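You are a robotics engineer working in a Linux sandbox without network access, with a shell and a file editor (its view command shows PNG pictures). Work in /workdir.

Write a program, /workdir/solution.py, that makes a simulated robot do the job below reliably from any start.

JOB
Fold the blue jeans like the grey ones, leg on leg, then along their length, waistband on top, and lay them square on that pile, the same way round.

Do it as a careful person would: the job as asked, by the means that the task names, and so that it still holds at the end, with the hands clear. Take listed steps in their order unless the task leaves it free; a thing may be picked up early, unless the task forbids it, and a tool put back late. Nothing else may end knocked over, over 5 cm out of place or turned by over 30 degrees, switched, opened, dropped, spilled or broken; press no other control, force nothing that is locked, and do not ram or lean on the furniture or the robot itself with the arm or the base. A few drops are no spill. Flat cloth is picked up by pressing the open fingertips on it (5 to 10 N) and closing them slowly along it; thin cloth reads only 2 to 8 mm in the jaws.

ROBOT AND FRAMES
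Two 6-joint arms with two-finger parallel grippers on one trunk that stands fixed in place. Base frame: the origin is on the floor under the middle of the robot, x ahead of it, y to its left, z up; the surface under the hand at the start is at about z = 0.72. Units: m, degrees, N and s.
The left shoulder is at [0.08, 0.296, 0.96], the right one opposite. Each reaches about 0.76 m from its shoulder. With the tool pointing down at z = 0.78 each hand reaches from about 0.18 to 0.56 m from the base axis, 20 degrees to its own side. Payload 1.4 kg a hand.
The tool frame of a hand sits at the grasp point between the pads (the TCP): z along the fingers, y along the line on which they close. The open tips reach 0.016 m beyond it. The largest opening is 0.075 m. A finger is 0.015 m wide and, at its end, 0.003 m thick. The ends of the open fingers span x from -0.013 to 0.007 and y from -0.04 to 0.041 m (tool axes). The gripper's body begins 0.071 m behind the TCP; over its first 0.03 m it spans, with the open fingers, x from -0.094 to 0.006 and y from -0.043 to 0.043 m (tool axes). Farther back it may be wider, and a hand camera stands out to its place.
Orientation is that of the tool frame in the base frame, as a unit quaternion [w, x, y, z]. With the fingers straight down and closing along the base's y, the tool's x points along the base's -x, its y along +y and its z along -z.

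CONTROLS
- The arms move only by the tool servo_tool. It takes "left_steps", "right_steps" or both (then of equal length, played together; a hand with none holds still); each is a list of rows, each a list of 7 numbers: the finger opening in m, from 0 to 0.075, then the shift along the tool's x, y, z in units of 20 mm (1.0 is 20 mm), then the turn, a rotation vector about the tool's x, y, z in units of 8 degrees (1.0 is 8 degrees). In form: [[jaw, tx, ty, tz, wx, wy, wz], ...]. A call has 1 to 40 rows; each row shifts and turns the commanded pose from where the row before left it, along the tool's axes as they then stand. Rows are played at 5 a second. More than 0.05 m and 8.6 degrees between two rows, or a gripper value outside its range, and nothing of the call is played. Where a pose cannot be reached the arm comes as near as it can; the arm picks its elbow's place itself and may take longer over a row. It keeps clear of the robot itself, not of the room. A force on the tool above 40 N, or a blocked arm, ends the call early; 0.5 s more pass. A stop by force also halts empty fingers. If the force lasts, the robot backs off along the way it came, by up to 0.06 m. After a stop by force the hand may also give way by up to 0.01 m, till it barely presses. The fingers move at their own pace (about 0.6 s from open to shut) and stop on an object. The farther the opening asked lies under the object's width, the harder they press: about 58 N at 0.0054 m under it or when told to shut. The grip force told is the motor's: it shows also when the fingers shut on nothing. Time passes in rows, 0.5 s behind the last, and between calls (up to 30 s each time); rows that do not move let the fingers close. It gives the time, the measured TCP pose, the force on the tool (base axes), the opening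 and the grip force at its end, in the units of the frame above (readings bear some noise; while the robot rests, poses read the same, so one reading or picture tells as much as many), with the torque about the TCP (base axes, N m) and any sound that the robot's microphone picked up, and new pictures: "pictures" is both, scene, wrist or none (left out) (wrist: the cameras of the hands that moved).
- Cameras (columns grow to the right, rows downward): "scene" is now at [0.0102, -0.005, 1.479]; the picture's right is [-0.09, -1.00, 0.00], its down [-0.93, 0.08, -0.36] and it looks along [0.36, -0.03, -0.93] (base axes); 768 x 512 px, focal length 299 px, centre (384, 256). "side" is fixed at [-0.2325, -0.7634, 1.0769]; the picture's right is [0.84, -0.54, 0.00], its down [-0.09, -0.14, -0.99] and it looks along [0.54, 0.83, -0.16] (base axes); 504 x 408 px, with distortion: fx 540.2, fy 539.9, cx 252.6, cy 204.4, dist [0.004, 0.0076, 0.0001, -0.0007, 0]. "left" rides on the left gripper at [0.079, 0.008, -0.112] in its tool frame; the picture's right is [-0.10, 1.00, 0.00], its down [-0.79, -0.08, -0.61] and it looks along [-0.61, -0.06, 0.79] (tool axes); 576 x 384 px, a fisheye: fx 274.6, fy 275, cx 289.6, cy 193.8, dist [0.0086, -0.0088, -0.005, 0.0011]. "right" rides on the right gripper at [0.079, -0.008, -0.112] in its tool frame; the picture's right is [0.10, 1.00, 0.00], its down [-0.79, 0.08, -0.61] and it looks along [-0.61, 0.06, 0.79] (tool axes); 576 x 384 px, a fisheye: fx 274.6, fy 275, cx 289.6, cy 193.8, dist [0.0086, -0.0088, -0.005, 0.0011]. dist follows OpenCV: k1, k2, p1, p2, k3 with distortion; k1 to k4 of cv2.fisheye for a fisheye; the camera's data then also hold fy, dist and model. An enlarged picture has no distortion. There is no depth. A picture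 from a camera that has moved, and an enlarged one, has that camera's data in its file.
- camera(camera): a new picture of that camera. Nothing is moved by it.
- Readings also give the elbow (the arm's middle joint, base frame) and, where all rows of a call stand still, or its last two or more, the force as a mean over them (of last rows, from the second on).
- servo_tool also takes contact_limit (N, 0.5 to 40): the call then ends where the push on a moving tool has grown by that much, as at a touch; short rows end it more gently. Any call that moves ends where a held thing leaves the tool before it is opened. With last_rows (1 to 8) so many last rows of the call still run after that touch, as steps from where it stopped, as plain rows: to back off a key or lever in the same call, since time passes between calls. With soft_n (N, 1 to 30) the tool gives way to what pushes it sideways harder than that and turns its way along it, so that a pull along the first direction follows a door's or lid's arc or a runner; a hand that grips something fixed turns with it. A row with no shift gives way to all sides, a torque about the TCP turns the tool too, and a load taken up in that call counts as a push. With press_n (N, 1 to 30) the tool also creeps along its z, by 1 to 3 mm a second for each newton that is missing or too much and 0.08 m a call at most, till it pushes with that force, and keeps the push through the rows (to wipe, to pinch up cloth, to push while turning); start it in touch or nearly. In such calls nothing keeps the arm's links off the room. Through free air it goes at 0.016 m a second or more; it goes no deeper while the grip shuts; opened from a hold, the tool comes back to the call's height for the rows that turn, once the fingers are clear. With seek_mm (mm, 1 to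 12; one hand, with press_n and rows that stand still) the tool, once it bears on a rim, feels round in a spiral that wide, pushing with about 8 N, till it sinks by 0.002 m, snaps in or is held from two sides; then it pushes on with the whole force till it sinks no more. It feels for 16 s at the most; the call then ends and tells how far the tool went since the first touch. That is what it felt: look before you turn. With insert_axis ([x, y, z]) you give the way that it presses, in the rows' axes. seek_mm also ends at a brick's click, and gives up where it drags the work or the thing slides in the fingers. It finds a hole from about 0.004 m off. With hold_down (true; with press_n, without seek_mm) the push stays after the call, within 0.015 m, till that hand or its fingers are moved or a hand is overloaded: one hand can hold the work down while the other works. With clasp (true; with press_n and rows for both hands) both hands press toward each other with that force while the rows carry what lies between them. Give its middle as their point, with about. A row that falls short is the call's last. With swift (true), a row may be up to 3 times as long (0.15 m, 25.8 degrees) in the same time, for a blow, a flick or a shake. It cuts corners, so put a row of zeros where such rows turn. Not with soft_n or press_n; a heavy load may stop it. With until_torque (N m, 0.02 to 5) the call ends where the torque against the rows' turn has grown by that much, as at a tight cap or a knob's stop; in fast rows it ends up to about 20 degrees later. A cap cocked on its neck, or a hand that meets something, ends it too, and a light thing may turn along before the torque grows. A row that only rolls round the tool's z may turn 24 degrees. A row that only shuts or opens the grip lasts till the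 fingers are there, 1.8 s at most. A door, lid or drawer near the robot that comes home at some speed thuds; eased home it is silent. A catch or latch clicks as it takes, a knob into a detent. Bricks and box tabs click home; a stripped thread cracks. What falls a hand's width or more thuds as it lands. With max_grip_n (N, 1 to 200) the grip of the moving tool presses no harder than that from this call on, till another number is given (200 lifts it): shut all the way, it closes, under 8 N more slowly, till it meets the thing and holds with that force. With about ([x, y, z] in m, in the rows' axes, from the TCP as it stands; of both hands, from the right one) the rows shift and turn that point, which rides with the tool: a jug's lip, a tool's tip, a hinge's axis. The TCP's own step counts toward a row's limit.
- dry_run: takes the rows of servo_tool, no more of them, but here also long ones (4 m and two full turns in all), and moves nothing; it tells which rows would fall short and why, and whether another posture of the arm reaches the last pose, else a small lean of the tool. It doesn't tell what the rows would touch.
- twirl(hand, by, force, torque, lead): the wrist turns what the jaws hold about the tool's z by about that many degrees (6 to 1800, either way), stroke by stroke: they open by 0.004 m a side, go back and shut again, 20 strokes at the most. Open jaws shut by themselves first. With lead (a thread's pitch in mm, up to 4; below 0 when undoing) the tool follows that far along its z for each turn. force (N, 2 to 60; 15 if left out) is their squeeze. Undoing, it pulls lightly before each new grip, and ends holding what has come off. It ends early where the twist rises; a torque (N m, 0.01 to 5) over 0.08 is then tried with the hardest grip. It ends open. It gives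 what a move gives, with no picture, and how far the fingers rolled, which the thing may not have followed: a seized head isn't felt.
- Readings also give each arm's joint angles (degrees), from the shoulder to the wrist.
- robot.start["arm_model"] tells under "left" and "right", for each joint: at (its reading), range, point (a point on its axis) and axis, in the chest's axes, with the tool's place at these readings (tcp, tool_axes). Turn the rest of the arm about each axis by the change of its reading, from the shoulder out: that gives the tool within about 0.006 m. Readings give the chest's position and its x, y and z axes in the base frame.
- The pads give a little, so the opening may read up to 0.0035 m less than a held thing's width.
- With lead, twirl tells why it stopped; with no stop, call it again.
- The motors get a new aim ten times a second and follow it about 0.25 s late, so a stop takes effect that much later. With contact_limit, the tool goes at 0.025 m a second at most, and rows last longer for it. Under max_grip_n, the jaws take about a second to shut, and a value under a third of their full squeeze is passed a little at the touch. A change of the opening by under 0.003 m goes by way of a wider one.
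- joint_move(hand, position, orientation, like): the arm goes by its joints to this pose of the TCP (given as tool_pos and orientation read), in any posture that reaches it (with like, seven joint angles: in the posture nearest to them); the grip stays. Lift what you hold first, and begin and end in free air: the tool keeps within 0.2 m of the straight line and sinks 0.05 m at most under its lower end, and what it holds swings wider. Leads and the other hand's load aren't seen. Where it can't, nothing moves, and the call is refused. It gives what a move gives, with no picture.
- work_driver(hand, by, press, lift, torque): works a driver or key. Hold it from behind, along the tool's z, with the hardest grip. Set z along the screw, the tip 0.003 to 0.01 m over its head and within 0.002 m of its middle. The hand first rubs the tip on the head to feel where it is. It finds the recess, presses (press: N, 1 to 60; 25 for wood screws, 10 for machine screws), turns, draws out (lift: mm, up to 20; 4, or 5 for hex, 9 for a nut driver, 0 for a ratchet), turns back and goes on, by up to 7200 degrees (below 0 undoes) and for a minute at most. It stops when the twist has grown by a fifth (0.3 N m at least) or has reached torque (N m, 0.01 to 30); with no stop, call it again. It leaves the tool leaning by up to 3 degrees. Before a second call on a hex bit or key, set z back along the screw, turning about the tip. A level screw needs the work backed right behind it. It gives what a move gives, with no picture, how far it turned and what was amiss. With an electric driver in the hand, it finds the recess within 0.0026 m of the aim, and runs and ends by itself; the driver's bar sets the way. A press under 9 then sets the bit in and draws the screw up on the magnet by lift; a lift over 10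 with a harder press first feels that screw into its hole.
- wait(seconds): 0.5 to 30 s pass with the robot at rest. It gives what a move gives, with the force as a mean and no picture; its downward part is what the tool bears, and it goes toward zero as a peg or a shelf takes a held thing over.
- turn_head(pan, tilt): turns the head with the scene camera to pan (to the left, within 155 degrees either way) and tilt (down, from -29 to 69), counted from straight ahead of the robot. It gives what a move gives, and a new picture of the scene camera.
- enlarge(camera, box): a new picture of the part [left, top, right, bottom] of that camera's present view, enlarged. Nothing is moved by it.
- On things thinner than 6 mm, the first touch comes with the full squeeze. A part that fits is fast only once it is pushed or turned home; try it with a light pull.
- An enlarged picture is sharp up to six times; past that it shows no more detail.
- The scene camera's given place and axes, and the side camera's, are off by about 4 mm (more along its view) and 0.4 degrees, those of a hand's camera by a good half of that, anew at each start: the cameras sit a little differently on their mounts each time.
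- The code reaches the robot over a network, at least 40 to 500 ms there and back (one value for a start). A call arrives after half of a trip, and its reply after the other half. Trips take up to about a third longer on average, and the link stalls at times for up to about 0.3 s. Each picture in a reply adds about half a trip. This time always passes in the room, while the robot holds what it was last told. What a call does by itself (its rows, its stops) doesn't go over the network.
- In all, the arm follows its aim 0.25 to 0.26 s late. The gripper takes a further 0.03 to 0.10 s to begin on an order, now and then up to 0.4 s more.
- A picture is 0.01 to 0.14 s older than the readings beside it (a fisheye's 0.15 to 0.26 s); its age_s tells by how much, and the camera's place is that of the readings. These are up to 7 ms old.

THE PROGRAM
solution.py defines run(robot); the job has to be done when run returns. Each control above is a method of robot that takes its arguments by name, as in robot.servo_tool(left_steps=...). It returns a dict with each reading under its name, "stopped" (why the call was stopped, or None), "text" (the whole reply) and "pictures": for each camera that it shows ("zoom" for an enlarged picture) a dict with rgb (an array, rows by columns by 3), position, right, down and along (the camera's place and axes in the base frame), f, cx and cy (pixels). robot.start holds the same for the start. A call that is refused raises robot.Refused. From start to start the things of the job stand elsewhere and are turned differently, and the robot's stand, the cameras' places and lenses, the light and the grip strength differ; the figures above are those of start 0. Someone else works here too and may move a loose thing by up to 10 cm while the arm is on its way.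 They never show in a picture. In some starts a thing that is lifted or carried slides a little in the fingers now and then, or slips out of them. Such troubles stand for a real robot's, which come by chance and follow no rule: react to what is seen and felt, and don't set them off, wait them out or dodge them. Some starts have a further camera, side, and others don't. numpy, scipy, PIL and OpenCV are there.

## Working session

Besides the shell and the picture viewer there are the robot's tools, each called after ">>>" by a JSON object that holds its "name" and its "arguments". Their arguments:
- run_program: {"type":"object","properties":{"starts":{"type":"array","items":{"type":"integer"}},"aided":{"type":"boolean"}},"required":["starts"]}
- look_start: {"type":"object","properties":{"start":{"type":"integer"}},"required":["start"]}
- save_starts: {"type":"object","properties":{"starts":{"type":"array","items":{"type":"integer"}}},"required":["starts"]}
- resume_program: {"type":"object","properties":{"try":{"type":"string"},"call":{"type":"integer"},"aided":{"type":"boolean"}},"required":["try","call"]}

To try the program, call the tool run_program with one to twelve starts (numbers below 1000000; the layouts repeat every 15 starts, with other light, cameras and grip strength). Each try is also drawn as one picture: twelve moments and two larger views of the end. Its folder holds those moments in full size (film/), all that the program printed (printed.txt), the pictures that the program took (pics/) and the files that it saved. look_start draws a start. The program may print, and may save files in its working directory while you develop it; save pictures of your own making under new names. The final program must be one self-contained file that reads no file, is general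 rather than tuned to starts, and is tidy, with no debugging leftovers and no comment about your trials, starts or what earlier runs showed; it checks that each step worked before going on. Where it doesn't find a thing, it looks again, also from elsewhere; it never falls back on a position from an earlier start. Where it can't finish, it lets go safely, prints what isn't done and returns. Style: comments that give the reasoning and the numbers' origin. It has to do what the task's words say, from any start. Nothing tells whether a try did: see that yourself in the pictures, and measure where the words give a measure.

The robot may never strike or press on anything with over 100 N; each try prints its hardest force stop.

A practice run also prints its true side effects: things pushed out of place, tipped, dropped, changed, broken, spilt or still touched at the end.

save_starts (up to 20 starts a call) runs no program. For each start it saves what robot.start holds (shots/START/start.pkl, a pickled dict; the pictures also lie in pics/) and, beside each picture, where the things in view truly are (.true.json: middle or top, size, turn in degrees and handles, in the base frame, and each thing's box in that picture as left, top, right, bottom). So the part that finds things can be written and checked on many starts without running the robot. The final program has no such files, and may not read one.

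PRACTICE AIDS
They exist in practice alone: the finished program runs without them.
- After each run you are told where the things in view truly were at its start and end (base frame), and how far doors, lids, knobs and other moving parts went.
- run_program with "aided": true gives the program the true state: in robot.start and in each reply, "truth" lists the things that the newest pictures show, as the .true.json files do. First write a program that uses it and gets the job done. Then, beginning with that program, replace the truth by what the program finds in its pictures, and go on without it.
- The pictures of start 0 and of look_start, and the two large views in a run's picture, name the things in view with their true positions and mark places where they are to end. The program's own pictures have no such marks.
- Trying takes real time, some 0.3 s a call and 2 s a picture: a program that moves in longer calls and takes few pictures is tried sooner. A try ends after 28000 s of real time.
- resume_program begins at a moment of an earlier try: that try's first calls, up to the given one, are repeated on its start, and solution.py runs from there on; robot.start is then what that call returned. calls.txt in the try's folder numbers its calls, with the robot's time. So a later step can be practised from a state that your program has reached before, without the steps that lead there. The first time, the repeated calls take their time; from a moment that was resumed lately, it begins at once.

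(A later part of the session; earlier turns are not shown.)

```bash
cd /workdir/dev; wc -l f1.py f2.py f3.py f4.py; cat mf.sh; cat f1.py
```

```text
  359 f1.py
  323 f2.py
  354 f3.py
  285 f4.py
 1321 total
#!/bin/bash
# mf.sh [clean]
cd /workdir/dev; cat f1.py f2.py f3.py f4.py > final.py
if [ "$1" = clean ]; then grep -v '  #D$' final.py > ../solution.py; else cp final.py ../solution.py; fi; python3 -m py_compile ../solution.py
"""Fold the blue jeans like the grey pairs and lay them square on their pile.

The jeans lie across the table in front of the robot, waist to the left, the pile beyond the hems.
1. Both hands pinch the far outer seam and lay that leg on the near one. An edge that stays turned
   back is stroked out, and one that lies short is drawn out.
2. The right hand folds the hems in and the left hand folds the waist over them. That gives thirds,
   as long as the grey pairs, with the waistband on top.
3. The right hand takes the bundle at the waistband, where one grip holds all its layers, lets it
   hang and drapes it onto the pile, with the waistband over the grey one.
Each step is measured in a picture before the next begins. Units are m, degrees and N, in the base
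frame. A pose is a pair: the point between the fingertips, and the tool's axes as a matrix.
"""
import cv2
import numpy as np
from scipy.spatial.transform import Rotation

HANDS = ("left", "right")
SIDE = {"left": 1, "right": -1}
TABLE = 0.72  # the work surface, as the task gives it
TIP = 0.016  # the fingertips reach this far beyond the TCP
JAW = 0.075  # the largest opening
NEAREST = 0.232  # the least x at which the gripper's body clears the robot's platform
TRIES = 3


    """A step went wrong in a way that a fresh look and another go may put right."""


class Stuck(Exception):
    """The job can't be finished."""


def log(*a): open('log.txt','a').write(' '.join(str(np.round(x,4)) if isinstance(x,(float,list,np.ndarray)) and np.asarray(x).dtype.kind=='f' else str(x) for x in a)+'\n')  #D
np.set_printoptions(precision=4, suppress=True, linewidth=200)  #D
# ---------------------------------------------------------------------------------------- geometry

def vec(*values):
    return np.array(values, float)


def up(z):
    return vec(0, 0, z)


def level(v):
    return v * vec(1, 1, 0)


def heading(degrees):
    """The level unit vector that points so far left of straight ahead."""
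    return vec(np.cos(np.radians(degrees)), np.sin(np.radians(degrees)), 0)


def bearing(v):
    return np.degrees(np.arctan2(v[1], v[0]))


def turned(axes, about, degrees):
    return Rotation.from_rotvec(about * np.radians(degrees)).as_matrix() @ axes


def downward(yaw):
    """Fingers straight down, turned by yaw; at 0 they close along y and the camera faces ahead."""
    return turned(np.diag([-1.0, 1.0, -1.0]), up(1), yaw)


def leaned(axes, degrees, toward):
    """The axes with the fingertips swung toward a heading."""
    return turned(axes, heading(toward - 90), degrees)


def yaw_and_lean(axes, near):
    """Split axes into the yaw that lies within half a turn of near, and a lean (rotation vector)."""
    about = np.cross(up(-1), axes[:, 2])
    size = np.linalg.norm(about)
    lean = about * np.arctan2(size, -axes[2, 2]) / max(size, 1e-9)
    yaw = bearing(-(Rotation.from_rotvec(-lean).as_matrix() @ axes)[:, 0])
    return near + (yaw - near + 180) % 360 - 180, lean


def turn_between(a, b):
    return Rotation.from_matrix(b @ a.T).as_rotvec()


def blend(a, b, share):
    return Rotation.from_rotvec(turn_between(a, b) * share).as_matrix() @ a


# ---------------------------------------------------------------------------------------- the arms

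class Arm:
    """Kinematics from the robot's own arm model."""

    JOINTS = [0, 1, 3, 4, 5, 6]  # the third of the seven readings is no joint: it is always 0
    ELBOW = 42  # the least bend of the elbow; a straighter arm can't correct along its length

    def __init__(self, start, hand):
        model = start["arm_model"][hand]
        chest, frame = np.array(start["chest position"]), np.array(start["chest axes"])
        self.rest = np.array(model["at"])[self.JOINTS]
        self.low, self.high = np.array(model["range"], float)[self.JOINTS].T
        self.points = np.array(model["point"])[self.JOINTS] @ frame + chest
        self.hinges = np.array(model["axis"])[self.JOINTS] @ frame
        self.hinges /= np.linalg.norm(self.hinges, axis=1)[:, None]
        self.tcp = np.array(model["tcp"]) @ frame + chest
        self.axes = Rotation.from_matrix((np.array(model["tool_axes"]) @ frame).T).as_matrix()
        self.foot = level(self.points[0])  # under the upright first joint
        self.sense = self.hinges[0, 2]  # +1 where that joint counts to the left

    def azimuth(self, point):
        return bearing(point - self.foot)

    def forward(self, q):
        """The fingertips' place, the tool's axes, and the 6 x 6 Jacobian at the fingertips."""
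        turns = Rotation.from_rotvec(self.hinges * np.radians(q - self.rest)[:, None]).as_matrix()
        frame, shift, points, hinges = np.eye(3), np.zeros(3), [], []
        for turn, point, hinge in zip(turns, self.points, self.hinges):
            points.append(frame @ point + shift)
            hinges.append(frame @ hinge)
            shift = shift + frame @ (point - turn @ point)
            frame = frame @ turn
        axes = frame @ self.axes
        tip = frame @ self.tcp + shift + TIP * axes[:, 2]
        return tip, axes, np.hstack([np.cross(hinges, tip - np.array(points)), hinges]).T

    def inverse(self, tip, axes, q=None, elbow=ELBOW):
        """Joint angles for a pose, and the degrees by which the tool's axes fall short of it.

        Without q the search begins elbow up and leaves the wrist's roll free, so that the caller
        sees how far past its range it would have to go.
        """
        low, high = self.low + 4, self.high - 4  # room for the lead that Hand adds
        low[2] = elbow
        if q is None:
            azimuth = self.azimuth(tip)
            roll = azimuth - yaw_and_lean(axes, azimuth)[0]
            q = vec(azimuth * self.sense, 30, 90, 50, 90, roll * self.sense)
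            low[5], high[5] = -270, 270
        q = np.clip(q, low, high)
        weight = vec(1, 1, 1, 0.03, 0.03, 0.03)  # the place comes first: a radian counts as 3 cm
        for _ in range(60):
            place, now, jacobian = self.forward(q)
            error = np.r_[tip - place, turn_between(now, axes)]
            free = np.ones(6, bool)
            for _ in range(4):  # damped least squares, leaving out the joints at their stops
                rows = weight[:, None] * jacobian * free
                step = np.linalg.solve(rows.T @ rows + 1e-5 * np.eye(6), rows.T @ (weight * error))
                stopped = ((q <= low) & (step < 0)) | ((q >= high) & (step > 0))
                if not stopped.any():
                    break
                free &= ~stopped
            size = np.degrees(np.abs(step).max())
            if size < 0.01:
                break
            q = np.clip(q + np.degrees(step) * min(1, 15 / size), low, high)
        return q, np.degrees(np.linalg.norm(error[3:]))

    def reach(self, tip, axes, toward=None, most=44, elbow=55):
        """The axes leaned no more than the arm needs to get there, and the degrees still missing."""
        if abs(tip[1]) < 0.5 and tip[2] < 0.85:
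            # The gripper's body has to stay clear of the robot's platform at the table's near
            # edge: close to it, lean the body away, a degree for 2 mm. The body is deeper than wide.
            clear = 0.28 if abs(axes[1, 1]) > 0.8 else 0.255
            axes = leaned(axes, np.clip((tip[0] - clear) / 0.002, -25, 0), 0)
        for lean in range(0, most + 1, 2):
            tried = leaned(axes, lean, self.azimuth(tip) if toward is None else toward)
            q, short = self.inverse(tip, tried, elbow=elbow)
            if short < 1:
                break
        over = q[5] - np.clip(q[5], self.low[5] + 4, self.high[5] - 4)
        return turned(tried, tried[:, 2], -over * self.sense), abs(over) + 90 * (short >= 1)

    def pose(self, tip, axes, *args, **kwargs):
        return tip, self.reach(tip, axes, *args, **kwargs)[0]


class Hand:
    """Turns poses into rows for servo_tool, allowing for the soft joints."""

    # Each joint is a spring with friction. It stops short of its command by friction over
    # stiffness (degrees), and a push needs a further lead of torque over stiffness (N m / rad).
    FRICTION = vec(0.35, 1.35, 1.0, 1.2, 0.6, 1.0)
    STIFFNESS = vec(80, 80, 80, 20, 10, 10)

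    def __init__(self, start, name):
        self.name, self.arm = name, Arm(start, name)
        self.jaw = min(start[name + "_gripper_width"], JAW)
        self.restart(start)

    def read(self, reply):
        w, x, y, z = reply[self.name + "_orientation"]
        axes = Rotation.from_quat([x, y, z, w]).as_matrix()
        return np.array(reply[self.name + "_tool_pos"]) + TIP * axes[:, 2], axes

    def restart(self, reply):
        """At the start and after a stop, the robot counts rows from the measured pose."""
        self.aim = self.sent = self.read(reply)
        self.q = np.array(reply[self.name + "_joint angles"])[Arm.JOINTS]
        self.trail = np.zeros(6)

    def command(self, pose, push):
        """What to command so that the fingertips come to this pose and push down with this force."""
        q = self.arm.inverse(*pose, self.q)[0]
        self.trail = np.clip(self.trail + (q - self.q) / 0.3, -1, 1)  # friction turns with the joint
        self.q, self.aim = q, pose
        torque = -push * self.arm.forward(q)[2][2]
        lead = self.FRICTION * self.trail + np.degrees(torque / self.STIFFNESS)
        return self.arm.forward(np.clip(q + lead, self.arm.low + 1, self.arm.high - 1))[:2]

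    def offset(self, pose):
        """From the last command to this one: the TCP's shift and the turn, in the tool's axes."""
        (tip, axes), (last_tip, last) = pose, self.sent
        shift = tip - TIP * axes[:, 2] - (last_tip - TIP * last[:, 2])
        return shift @ last, np.degrees(turn_between(last, axes) @ last)

    def rows(self, pose, count):
        (tip, axes), rows = self.sent, []
        for share in np.arange(1, count + 1) / count:
            between = tip + (pose[0] - tip) * share, blend(axes, pose[1], share)
            shift, turn = self.offset(between)
            rows.append([float(self.jaw), *(shift / 0.02).tolist(), *(turn / 8).tolist()])
            self.sent = between
        return rows


class Rig:
    """Both arms and the head."""

    def __init__(self, robot):
        self.robot, self.reply = robot, robot.start
        self.hand = {h: Hand(robot.start, h) for h in HANDS}
        self.arm = {h: self.hand[h].arm for h in HANDS}
        self.parked, self.gaze = set(), None

    def tip(self, h):
        return self.hand[h].read(self.reply)[0]

    def width(self, h):
        return self.reply[h + "_gripper_width"]

    def holds(self, h):
        return self.hand[h].jaw == 0 and self.width(h) > 0.001  # half of the thinnest cloth

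    def play(self, paths, jaws=None, pushes=None, pictures=None):
        """Play a pose, and if given an opening and a push, per row and hand. True if not stopped."""
        rows = {h: [] for h in paths}
        for k, poses in enumerate(zip(*paths.values())):
            goals, count = {}, 1
            for h, pose in zip(paths, poses):
                hand = self.hand[h]
                hand.jaw = jaws[h][k] if jaws else hand.jaw
                goals[h] = hand.command(pose, pushes[h][k] if pushes else 0)
                shift, turn = map(np.linalg.norm, hand.offset(goals[h]))
                count = max(count, int(np.ceil(max(shift / 0.047, turn / 8.3))))  # a row's limits
            for h, goal in goals.items():
                rows[h] += self.hand[h].rows(goal, count)
        options = {"pictures": pictures} if pictures else {}
        for i in range(0, len(rows[h]), 40):
            steps = {h + "_steps": rows[h][i:i + 40] for h in rows}
            self.reply = self.robot.servo_tool(**steps, **options)
            short = [h for h in rows if self.reply["stopped"] or h + " hand out of reach" in self.reply["text"]]
            if short: log('   TEXT', str([l for l in self.reply['text'].split('\n') if 'stopped' in l or 'out of reach' in l])[:230])  #D
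            for h in short:
                self.hand[h].restart(self.reply)
            if short:
                return False
        return True

    def go(self, ways, step=0.035, rest=0, pictures=None):
        """Move hands together through their lists of poses, by step or 6.5 degrees a row at most.

        Yaw is counted from the arm's own azimuth, so the wrist never goes round by its stop.
        """
        marks, paths = {}, {h: [] for h in ways}
        for h, way in ways.items():
            poses = [self.hand[h].aim] + way
            marks[h] = np.array([np.r_[(tip, *yaw_and_lean(axes, self.arm[h].azimuth(tip)))] for tip, axes in poses])
        for k in range(len(way)):
            changes = {h: marks[h][k + 1] - marks[h][k] for h in ways}
            count = max(max(np.linalg.norm(c[:3]) / step, np.linalg.norm([c[3], *np.degrees(c[4:])]) / 6.5)
                        for c in changes.values())
            count = max(1, int(np.ceil(count - 1e-6)))
            for h in ways:
                for i in range(1, count + 1):
                    mark = marks[h][k] + changes[h] * i / count
                    paths[h].append((mark[:3], Rotation.from_rotvec(mark[4:]).as_matrix() @ downward(mark[3])))
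        return self.play({h: path + path[-1:] * rest for h, path in paths.items()}, pictures=pictures)

    def carry(self, ways, **options):
        """Go with cloth in the hands. After a stop, go on only if they all still hold it."""
        for _ in range(TRIES):
            arrived = self.go(ways, **options)
            if not all(map(self.holds, ways)):
                raise Again("the cloth slipped out of the fingers")
            if arrived:
                return
            h = next(iter(ways))
            passed = np.argmin([np.linalg.norm(tip - self.tip(h)) for tip, _ in ways[h]])
            ways = {h: way[min(passed + 1, len(way) - 1):] for h, way in ways.items()}
        raise Again("the arm was stopped on its way")

    def open(self, hands):
        """Open in two stages, so that the fingers don't flick the cloth."""
        self.play({h: [self.hand[h].aim] * 2 for h in hands}, {h: [0.02, 0.04] for h in hands})

    def let_go(self, hands=HANDS):
        """Lower what the hands hold to just over the pile's height, open them and lift them clear."""
        def at_height(h, limit, z):
            tip, axes = self.hand[h].aim
            return [self.arm[h].pose(level(tip) + up(limit(tip[2], z)), axes)]

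        hands = [h for h in hands if h not in self.parked]
        if any(map(self.holds, hands)):
            self.go({h: at_height(h, min, TABLE + 0.075) for h in hands if self.holds(h)}, step=0.02)
        if hands:
            self.open(hands)
            self.go({h: at_height(h, max, TABLE + 0.14) for h in hands}, step=0.02)

    @staticmethod
    def gate(h):
        """A pose high over the table's side, by which a hand leaves the work and comes back."""
        return vec(0.33, 0.45 * SIDE[h], 0.95), downward(30 * SIDE[h])

    def park(self, hands=HANDS):
        """Swing arms out beside the shoulders, where they hide neither the jeans nor the pile."""
        ways = {h: [self.gate(h), (vec(0.10, 0.58 * SIDE[h], 0.97), downward(75 * SIDE[h]))]
                for h in hands if h not in self.parked}
        for _ in range(TRIES):
            if not ways or self.go(ways):
                self.parked |= set(hands)
                return
            for h in ways:  # held up by the robot's own body: first straight away from it and up
                tip, axes = self.hand[h].aim
                self.go({h: [(tip + vec(0.05, 0, 0.04), axes)]})
        raise Stuck("the arms can't get out of the camera's way")

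    def unpark(self, hands):
        ways = {h: [self.gate(h)] for h in hands if h in self.parked}
        self.parked -= set(hands)
        if ways:
            self.go(ways)

    def picture(self, gaze=None):
        if gaze in (None, self.gaze):
            return self.robot.camera(camera="scene")["pictures"]["scene"]
        self.gaze = gaze
        self.robot.turn_head(pan=gaze[0], tilt=gaze[1])
        return self.picture()  # the turn's own picture may be older than the head's last motion

    def enlarge(self, view):
        """The jeans and 5 cm around them, sharp enough to show their stitches."""
        low, high = GRID[view.blue].min(0) - 0.05, GRID[view.blue].max(0) + 0.05
        corners = project(view.picture, [(x, y, TABLE + 0.02) for x in (low[0], high[0]) for y in (low[1], high[1])])
        size = np.array(view.picture["rgb"].shape[1::-1]) - 1
        box = np.r_[np.maximum(corners.min(0), 0), np.minimum(corners.max(0), size)]
        return self.robot.enlarge(camera="scene", box=box.astype(int).tolist())["pictures"]["zoom"]
```

```bash
cd /workdir/dev; cat f2.py
```

```text
# ------------------------------------------------------------------------------------------ seeing

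# Pictures are resampled on a level map of everything within the arms' reach.
CELL = 0.002
GRID = np.stack(np.meshgrid(np.arange(0.1, 0.9, CELL), np.arange(-1.0, 0.8, CELL), [0.0], indexing="ij"), -1)[:, :, 0]

# Colours are told by their tint, log(blue / red), which shading doesn't change. A colour cast adds
# the same to all tints, so they are counted from the wood's in the same picture: grey cloth lies
# 0.74 above it, blue denim 1.0.
NOT_WOOD = 0.4
GREY = 0.74
BLUE = 0.87

# Pan and tilt: first the view that holds both the jeans and the pile, then views to either side.
GAZES = ((-5, 60), (-25, 55), (20, 55), (-45, 45), (0, 42))


def project(picture, points):
    rays = np.asarray(points, float) - picture["position"]
    x, y, z = (rays @ np.asarray(picture[axis]) for axis in ("right", "down", "along"))
    if picture.get("model") == "fisheye":
        radius = np.hypot(x, y) + 1e-12
        angle = np.arctan2(radius, z)
        scale = angle * np.polyval([*picture["dist"][::-1], 1], angle ** 2) / radius
    else:
        scale = 1 / np.maximum(z, 1e-6)
    return np.stack([picture["cx"] + picture["f"] * x * scale,
                     picture["cy"] + picture.get("fy", picture["f"]) * y * scale], -1)


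def tints(picture, weights=(-1, 0, 1)):
    """Each pixel's tint, or another mix of its log colours. Adding 3 calms the grain in dark places."""
    return np.log(cv2.GaussianBlur(picture["rgb"].astype(np.float32), (0, 0), 0.7) + 3) @ np.float32(weights)


def tint_at(picture, points, weights=(-1, 0, 1)):
    """The same at a 2-D array of points; NaN outside the picture."""
    pixels = project(picture, points).astype(np.float32) - 0.5
    return cv2.remap(tints(picture, weights), pixels[..., 0], pixels[..., 1], cv2.INTER_LINEAR,
                     borderValue=float("nan"))


def median(values):
    return np.median(values) if values.size else np.nan


def wood_among(values):
    """The wood's tint: the table is the warmest thing that fills a twentieth of a view."""
    return median(values[values < np.nanpercentile(values, 5) + 0.3])


def morphed(mask, how, radius):
    disc = cv2.getStructuringElement(cv2.MORPH_ELLIPSE, (2 * round(radius / CELL) + 1,) * 2)
    return cv2.morphologyEx(mask.astype(np.uint8), how, disc) > 0


def grown(mask, radius):
    return morphed(mask, cv2.MORPH_DILATE, radius)


def patches(mask, radius):
    """The mask's connected parts, largest first, without what is thinner than twice the radius."""
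    count, labels = cv2.connectedComponents(morphed(mask, cv2.MORPH_OPEN, radius).astype(np.uint8), connectivity=4)
    return (labels == i + 1 for i in np.argsort(-np.bincount(labels.ravel(), minlength=count)[1:]))


def largest(mask, radius):
    return next(patches(mask, radius), np.zeros_like(mask))


def area_of(mask):
    return mask.sum() * CELL ** 2


class View:
    """A scene picture mapped at the height z, and the blue jeans in it."""

    def __init__(self, picture, z=TABLE + 0.008):
        self.picture = picture
        self.tint = tint_at(picture, GRID + up(z))
        self.wood = wood_among(self.tint)
        core = largest(self.tint > self.wood + BLUE, 0.006)
        self.denim = median(self.tint[core])
        # A blurred edge lies where the tint is halfway between those of its two sides.
        self.blue = largest(grown(core, 0.008) & (self.tint > (self.wood + self.denim) / 2), 0.002)

    def jeans(self):
        """This view if it holds the whole of the jeans, which even folded cover over 0.02 m2."""
        cut_off = np.isnan(self.tint[grown(self.blue, 0.01)]).any()
        return self if area_of(self.blue) > 0.02 and not cut_off else None


def search(rig, finder, what):
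    """What finder makes of a view; if that is nothing, the head looks from its other angles."""
    for gaze in GAZES:
        found = finder(View(rig.picture(gaze)))
        if found:
            return found
    raise Stuck(what + " can't be found")


def look(rig, hands=HANDS):
    rig.park(hands)
    return search(rig, View.jeans, "the blue jeans")


class Outline:
    """The jeans' outline in their own axes: s along them, from the waist; t across, away from the robot."""

    def __init__(self, mask, head):
        if not mask.any():
            raise Again("the jeans are hidden")
        self.mask, self.head, self.area = mask, head, area_of(mask)
        self.S, self.T = heading(head), heading(head + 90)
        self.s, self.t = GRID[mask] @ self.S, GRID[mask] @ self.T
        self.start, self.end = np.percentile(self.s, [0.15, 99.85])  # without stray cells
        self.length = self.end - self.start

    def at(self, s, t, z=0.0):
        return s * self.S + t * self.T + up(TABLE + z)

    def across(self, s, half=0.005):
        """The near and the far edge at s."""
        away = np.abs(self.s - s)
        return np.percentile(self.t[away < away.min() + half], [0.5, 99.5])

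    def along(self, t):
        """The two ends at t."""
        away = np.abs(self.t - t)
        return np.percentile(self.s[away < away.min() + 0.008], [0.2, 99.8])

    def edges(self, first, last):
        """Places s between two shares of the length, and the near and the far edge at each."""
        places = self.start + self.length * np.linspace(first, last, 18)
        return (places, *np.transpose([self.across(s) for s in places]))

    def aligned(self, first, last, far_share=0.0):
        """The outline with s along that part of its near edge; with far_share 0.5, along its middle."""
        outline = self
        for _ in range(2):
            places, near, far = outline.edges(first, last)
            slope = np.polyfit(places, near + far_share * (far - near), 1)[0]
            outline = Outline(self.mask, outline.head + np.degrees(slope))
        return outline


def spread_outline(mask):
    """Jeans that lie spread out are symmetric about their long axis; s runs to the robot's right."""
    longest = np.linalg.eigh(np.cov(GRID[mask][:, :2].T))[1][:, 1]
    return Outline(mask, bearing(-longest * np.sign(longest[1]))).aligned(0.04, 0.96, 0.5)


def legs_outline(mask, head):
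    """Below the hips, which take up the first third, the outer seam is straight."""
    return Outline(mask, head).aligned(0.45, 0.95)


def edge_error(picture, point, way):
    """By how much the cloth's edge lies beyond a point, going the way out; 5 cm either way at most."""
    steps, sideways = np.arange(-0.05, 0.05, 0.0005), np.linspace(-0.006, 0.006, 9)
    tint = tint_at(picture, point + steps[:, None, None] * way + sideways[:, None] * np.cross(up(1), way))
    wood = np.mean(tint < wood_among(tints(picture)) + NOT_WOOD, axis=1) > 0.5
    table = np.convolve(wood, np.ones(12), "valid") == 12  # 6 mm of it on end: more than any stitching
    if table.any():
        return steps[table.argmax()]
    return steps[np.isfinite(tint[:, 0])].max(initial=0)  # it lies at least as far out as the picture goes


def stitching(picture, origin, along, across, depth):
    """For each mm of depth from origin, going across: how plainly a stitched line runs along there.

    The thread is orange, so its tint lies below that of the denim within 15 mm. A line has to run
    over most of 7 cm, at a slant of up to 20 degrees; it counts as seen from STITCHED up.
    """
    run, steps = np.arange(-0.035, 0.035, 0.001), np.arange(-0.02, depth + 0.02, 0.001)
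    points = origin + run[:, None, None] * along + steps[:, None] * across
    tint = np.nan_to_num(tint_at(picture, points) - wood_among(tints(picture)))
    ground = cv2.medianBlur(np.clip(tint * 100, 0, 255).astype(np.uint8), 15) / 100
    thread = np.clip(ground - tint, 0, 0.2) * (ground > GREY)
    lines = [np.median([np.roll(row, -round(1000 * d * slant)) for row, d in zip(thread, run)], axis=0)
             for slant in np.arange(-0.35, 0.36, 0.025)]
    return np.max(lines, axis=0)[20:-20]


STITCHED = 0.033  # about half of what a line shows in an enlarged picture; plain denim shows none


def outer_seam(picture, jeans, s, depth):
    """A point on the near edge at s from the waist, and how far inside it the top leg's seam lies."""
    run = np.linspace(-0.035, 0.025, 7)
    slope, near = np.polyfit(run, [jeans.across(jeans.start + s + d)[0] for d in run], 1)
    edge = jeans.at(jeans.start + s, near, 0.012)
    lines = stitching(picture, edge, jeans.S + slope * jeans.T, jeans.T, depth)
    log('  seam %.2f: %d mm, %d' % (s, lines.argmax(), 1000 * lines.max()))  #D
    return edge, 0.001 * lines.argmax() * (lines.max() > STITCHED)


def turned_corner(picture, jeans):
    """The same for a corner of the waist that is turned back: its band's lines slant by about 35 degrees.

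    They are sought from 7 cm inside, past the outer seams, and the band's edge lies 2 cm behind them.
    """
    for s in (0.06, 0.045):
        near, far = jeans.across(jeans.start + s)
        origin = jeans.at(jeans.start + s, near + 0.07, 0.012)
        lines = stitching(picture, origin, heading(jeans.head + 35), jeans.T, max(far - near - 0.07, 0.01))
        log('  corner %.3f: %d mm, %d' % (s, 70 + lines.argmax(), 1000 * lines.max()))  #D
        if lines.max() > STITCHED:
            behind = min(near + 0.09 + 0.001 * lines.argmax(), far - 0.025)  # with room for a finger
            near = jeans.across(jeans.start + 0.07)[0]
            return jeans.at(jeans.start + 0.07, near), behind - near
    return None, 0.0


def waistband_seen(picture, end, head):
    """Whether a waistband lies on top at this end of a bundle.

    Its stitched lines are 14 mm apart. Two will do, for the third may droop out of sight over the end.
    """
    scores = []
    for side in (-0.03, 0, 0.03):
        origin = end + heading(head + 90) * side + heading(head) * 0.05
        lines = stitching(picture, origin, heading(head + 90), -heading(head), 0.16)
        loose = cv2.dilate(lines[None], np.ones((1, 7)))[0]  # creases and slopes change the spacing
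        scores.append(np.minimum(lines[14:], loose[:-14]).max())
    log('  band', np.array(scores))  #D
    return max(scores) > STITCHED


class Pile:
    """The grey pile: its top's middle, its length, and the heading toward its waistband."""

    HEIGHT = 0.054  # two pairs in thirds, of twelve layers each

    def __init__(self, picture, mask, tint):
        # The mask holds the pile's sides too. A cell of the top has its foot within the mask as well.
        camera = np.asarray(picture["position"])
        feet = camera + (GRID - camera) * (TABLE + self.HEIGHT - camera[2]) / (TABLE - camera[2])
        cells = ((feet - GRID[0, 0]) / CELL).astype(np.float32)
        top = mask & (cv2.remap(mask.astype(np.uint8), cells[..., 1], cells[..., 0], cv2.INTER_NEAREST) > 0)
        self.mask, self.points, self.tint = mask, GRID[top], np.median(tint[top])
        centre, sides, angle = cv2.minAreaRect(self.points[:, :2].astype(np.float32))
        self.centre = vec(*centre, 0)
        self.length = max(sides) + 0.022  # the two rounded ends, which that test cuts off
        head = (angle + 90 * (sides[0] < sides[1]) + 90) % 180 - 90
        # The waistband's orange stitching makes its end, the last 4 cm, the less blue one.
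        along, across = (GRID - self.centre) @ heading(head), (GRID - self.centre) @ heading(head + 90)
        bands = [(np.abs(sign * along - max(sides) / 2 + 0.022) < 0.016) & (np.abs(across) < 0.04) for sign in (1, -1)]
        ahead, behind = (np.percentile(tint[band], 25) for band in bands)
        self.head = head if ahead < behind else head - 180
        log('pile', self.centre, self.head, self.length, [ahead, behind])  #D

    @classmethod
    def find(cls, view):
        """A grey patch of about a quarter of the jeans' area, with wood along most of its rim."""
        points = GRID + up(TABLE + cls.HEIGHT)
        tint, green = tint_at(view.picture, points), tint_at(view.picture, points, (-1, 2, -1))
        wood = tint < view.wood + NOT_WOOD - 0.1
        grey = (tint > view.wood + NOT_WOOD) & (green < median(green[wood]) + 0.12)  # not the green desk
        best, best_share = None, 0.5
        for mask in patches(grey, 0.008):
            if area_of(mask) < 0.025:
                break
            rim = grown(mask, 0.014) & ~grown(mask, 0.004)
            fits = area_of(mask) < 0.09 and np.median(tint[mask]) < view.wood + BLUE
            if fits and wood[rim].mean() > best_share and not np.isnan(tint[rim]).any():
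                best, best_share = mask, wood[rim].mean()
        return None if best is None else cls(view.picture, best, tint)

    def follow(self, picture):
        """Whether the pile has been moved, which shows as wood where it stood; if so, follow it.

        The arm and its load hide much of the pile, so its old outline is fitted to the wood alone:
        as little as possible inside it, as much as possible along its rim.
        """
        view = View(picture, TABLE + self.HEIGHT)
        wood = view.tint < view.wood + NOT_WOOD - 0.1
        bared = wood[~grown(~self.mask, 0.008)].mean()
        log('  bared', bared)  #D
        if bared < 0.005:
            return False
        half, sway = round(0.22 / CELL), round(0.12 / CELL)  # it may have gone 10 cm either way
        row, column = (self.centre - GRID[0, 0])[:2] / CELL
        pattern = np.float32(grown(self.mask, 0.014)) - 4 * np.float32(self.mask)
        pattern = cv2.getRectSubPix(pattern, (2 * half + 1,) * 2, (column, row))
        around = cv2.getRectSubPix(np.float32(wood), (2 * (half + sway) + 1,) * 2, (column, row))
        fits = []
        for turn in range(-30, 31, 2):
            matrix = cv2.getRotationMatrix2D((half, half), turn, 1)
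            scores = cv2.matchTemplate(around, cv2.warpAffine(pattern, matrix, pattern.shape), cv2.TM_CCORR)
            fits.append((scores.max(), turn, *np.unravel_index(scores.argmax(), scores.shape)))
        _, turn, i, j = max(fits)
        matrix = cv2.getRotationMatrix2D((column, row), turn, 1) + [[0, 0, j - sway], [0, 0, i - sway]]
        self.mask = cv2.warpAffine(np.uint8(self.mask), matrix, self.mask.shape[::-1]) > 0
        self.centre, self.head = self.centre + vec(i - sway, j - sway, 0) * CELL, self.head + turn
        log('  MOVED', self.centre, self.head)  #D
        return True

    def misfit(self, picture, length, width):
        """How far the middle of a bundle of this size lies off the pile's, and by what it is turned.

        Only its left edge and its near end are measured: the arm may hide the rest.
        """
        height = self.HEIGHT + 0.014  # half-way up the bundle
        view = View(picture, TABLE + height)
        blue = largest(view.blue & (view.tint > (self.tint + view.denim) / 2), 0.004)
        if area_of(blue) < length * width / 5:
            raise Again("the jeans are not to be seen on the pile")
        bundle = Outline(blue, self.head)
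        run = np.linspace(0.035, 0.16, 11)  # past the rounded corner and short of the hand
        slope, left = np.polyfit(run - length / 2, [bundle.across(bundle.start + d, 0.003)[1] for d in run], 1)
        t = left - slope * length / 2 - 0.02
        near = bundle.along(t)[0]
        middle = near + slope * (width / 2 - 0.02) + length / 2
        # Wood and the pile's end have at most 70 % of denim's blue light, the white arm has more than
        # denim. If it lies right behind that end, it hides the true one, which may well be in place.
        light = tint_at(picture, GRID + up(TABLE + height), (0, 0, 1))
        behind = np.linalg.norm(GRID - level(bundle.at(near - 0.01, t)), axis=-1) < 0.004
        log('  behind %.2f' % (median(light[behind]) - median(light[blue])))  #D
        if median(light[behind]) > median(light[blue]) - 0.15:
            middle = min(middle, self.centre @ bundle.S)
        return level(bundle.at(middle, left - width / 2)) - self.centre, np.degrees(np.arctan(slope))
```

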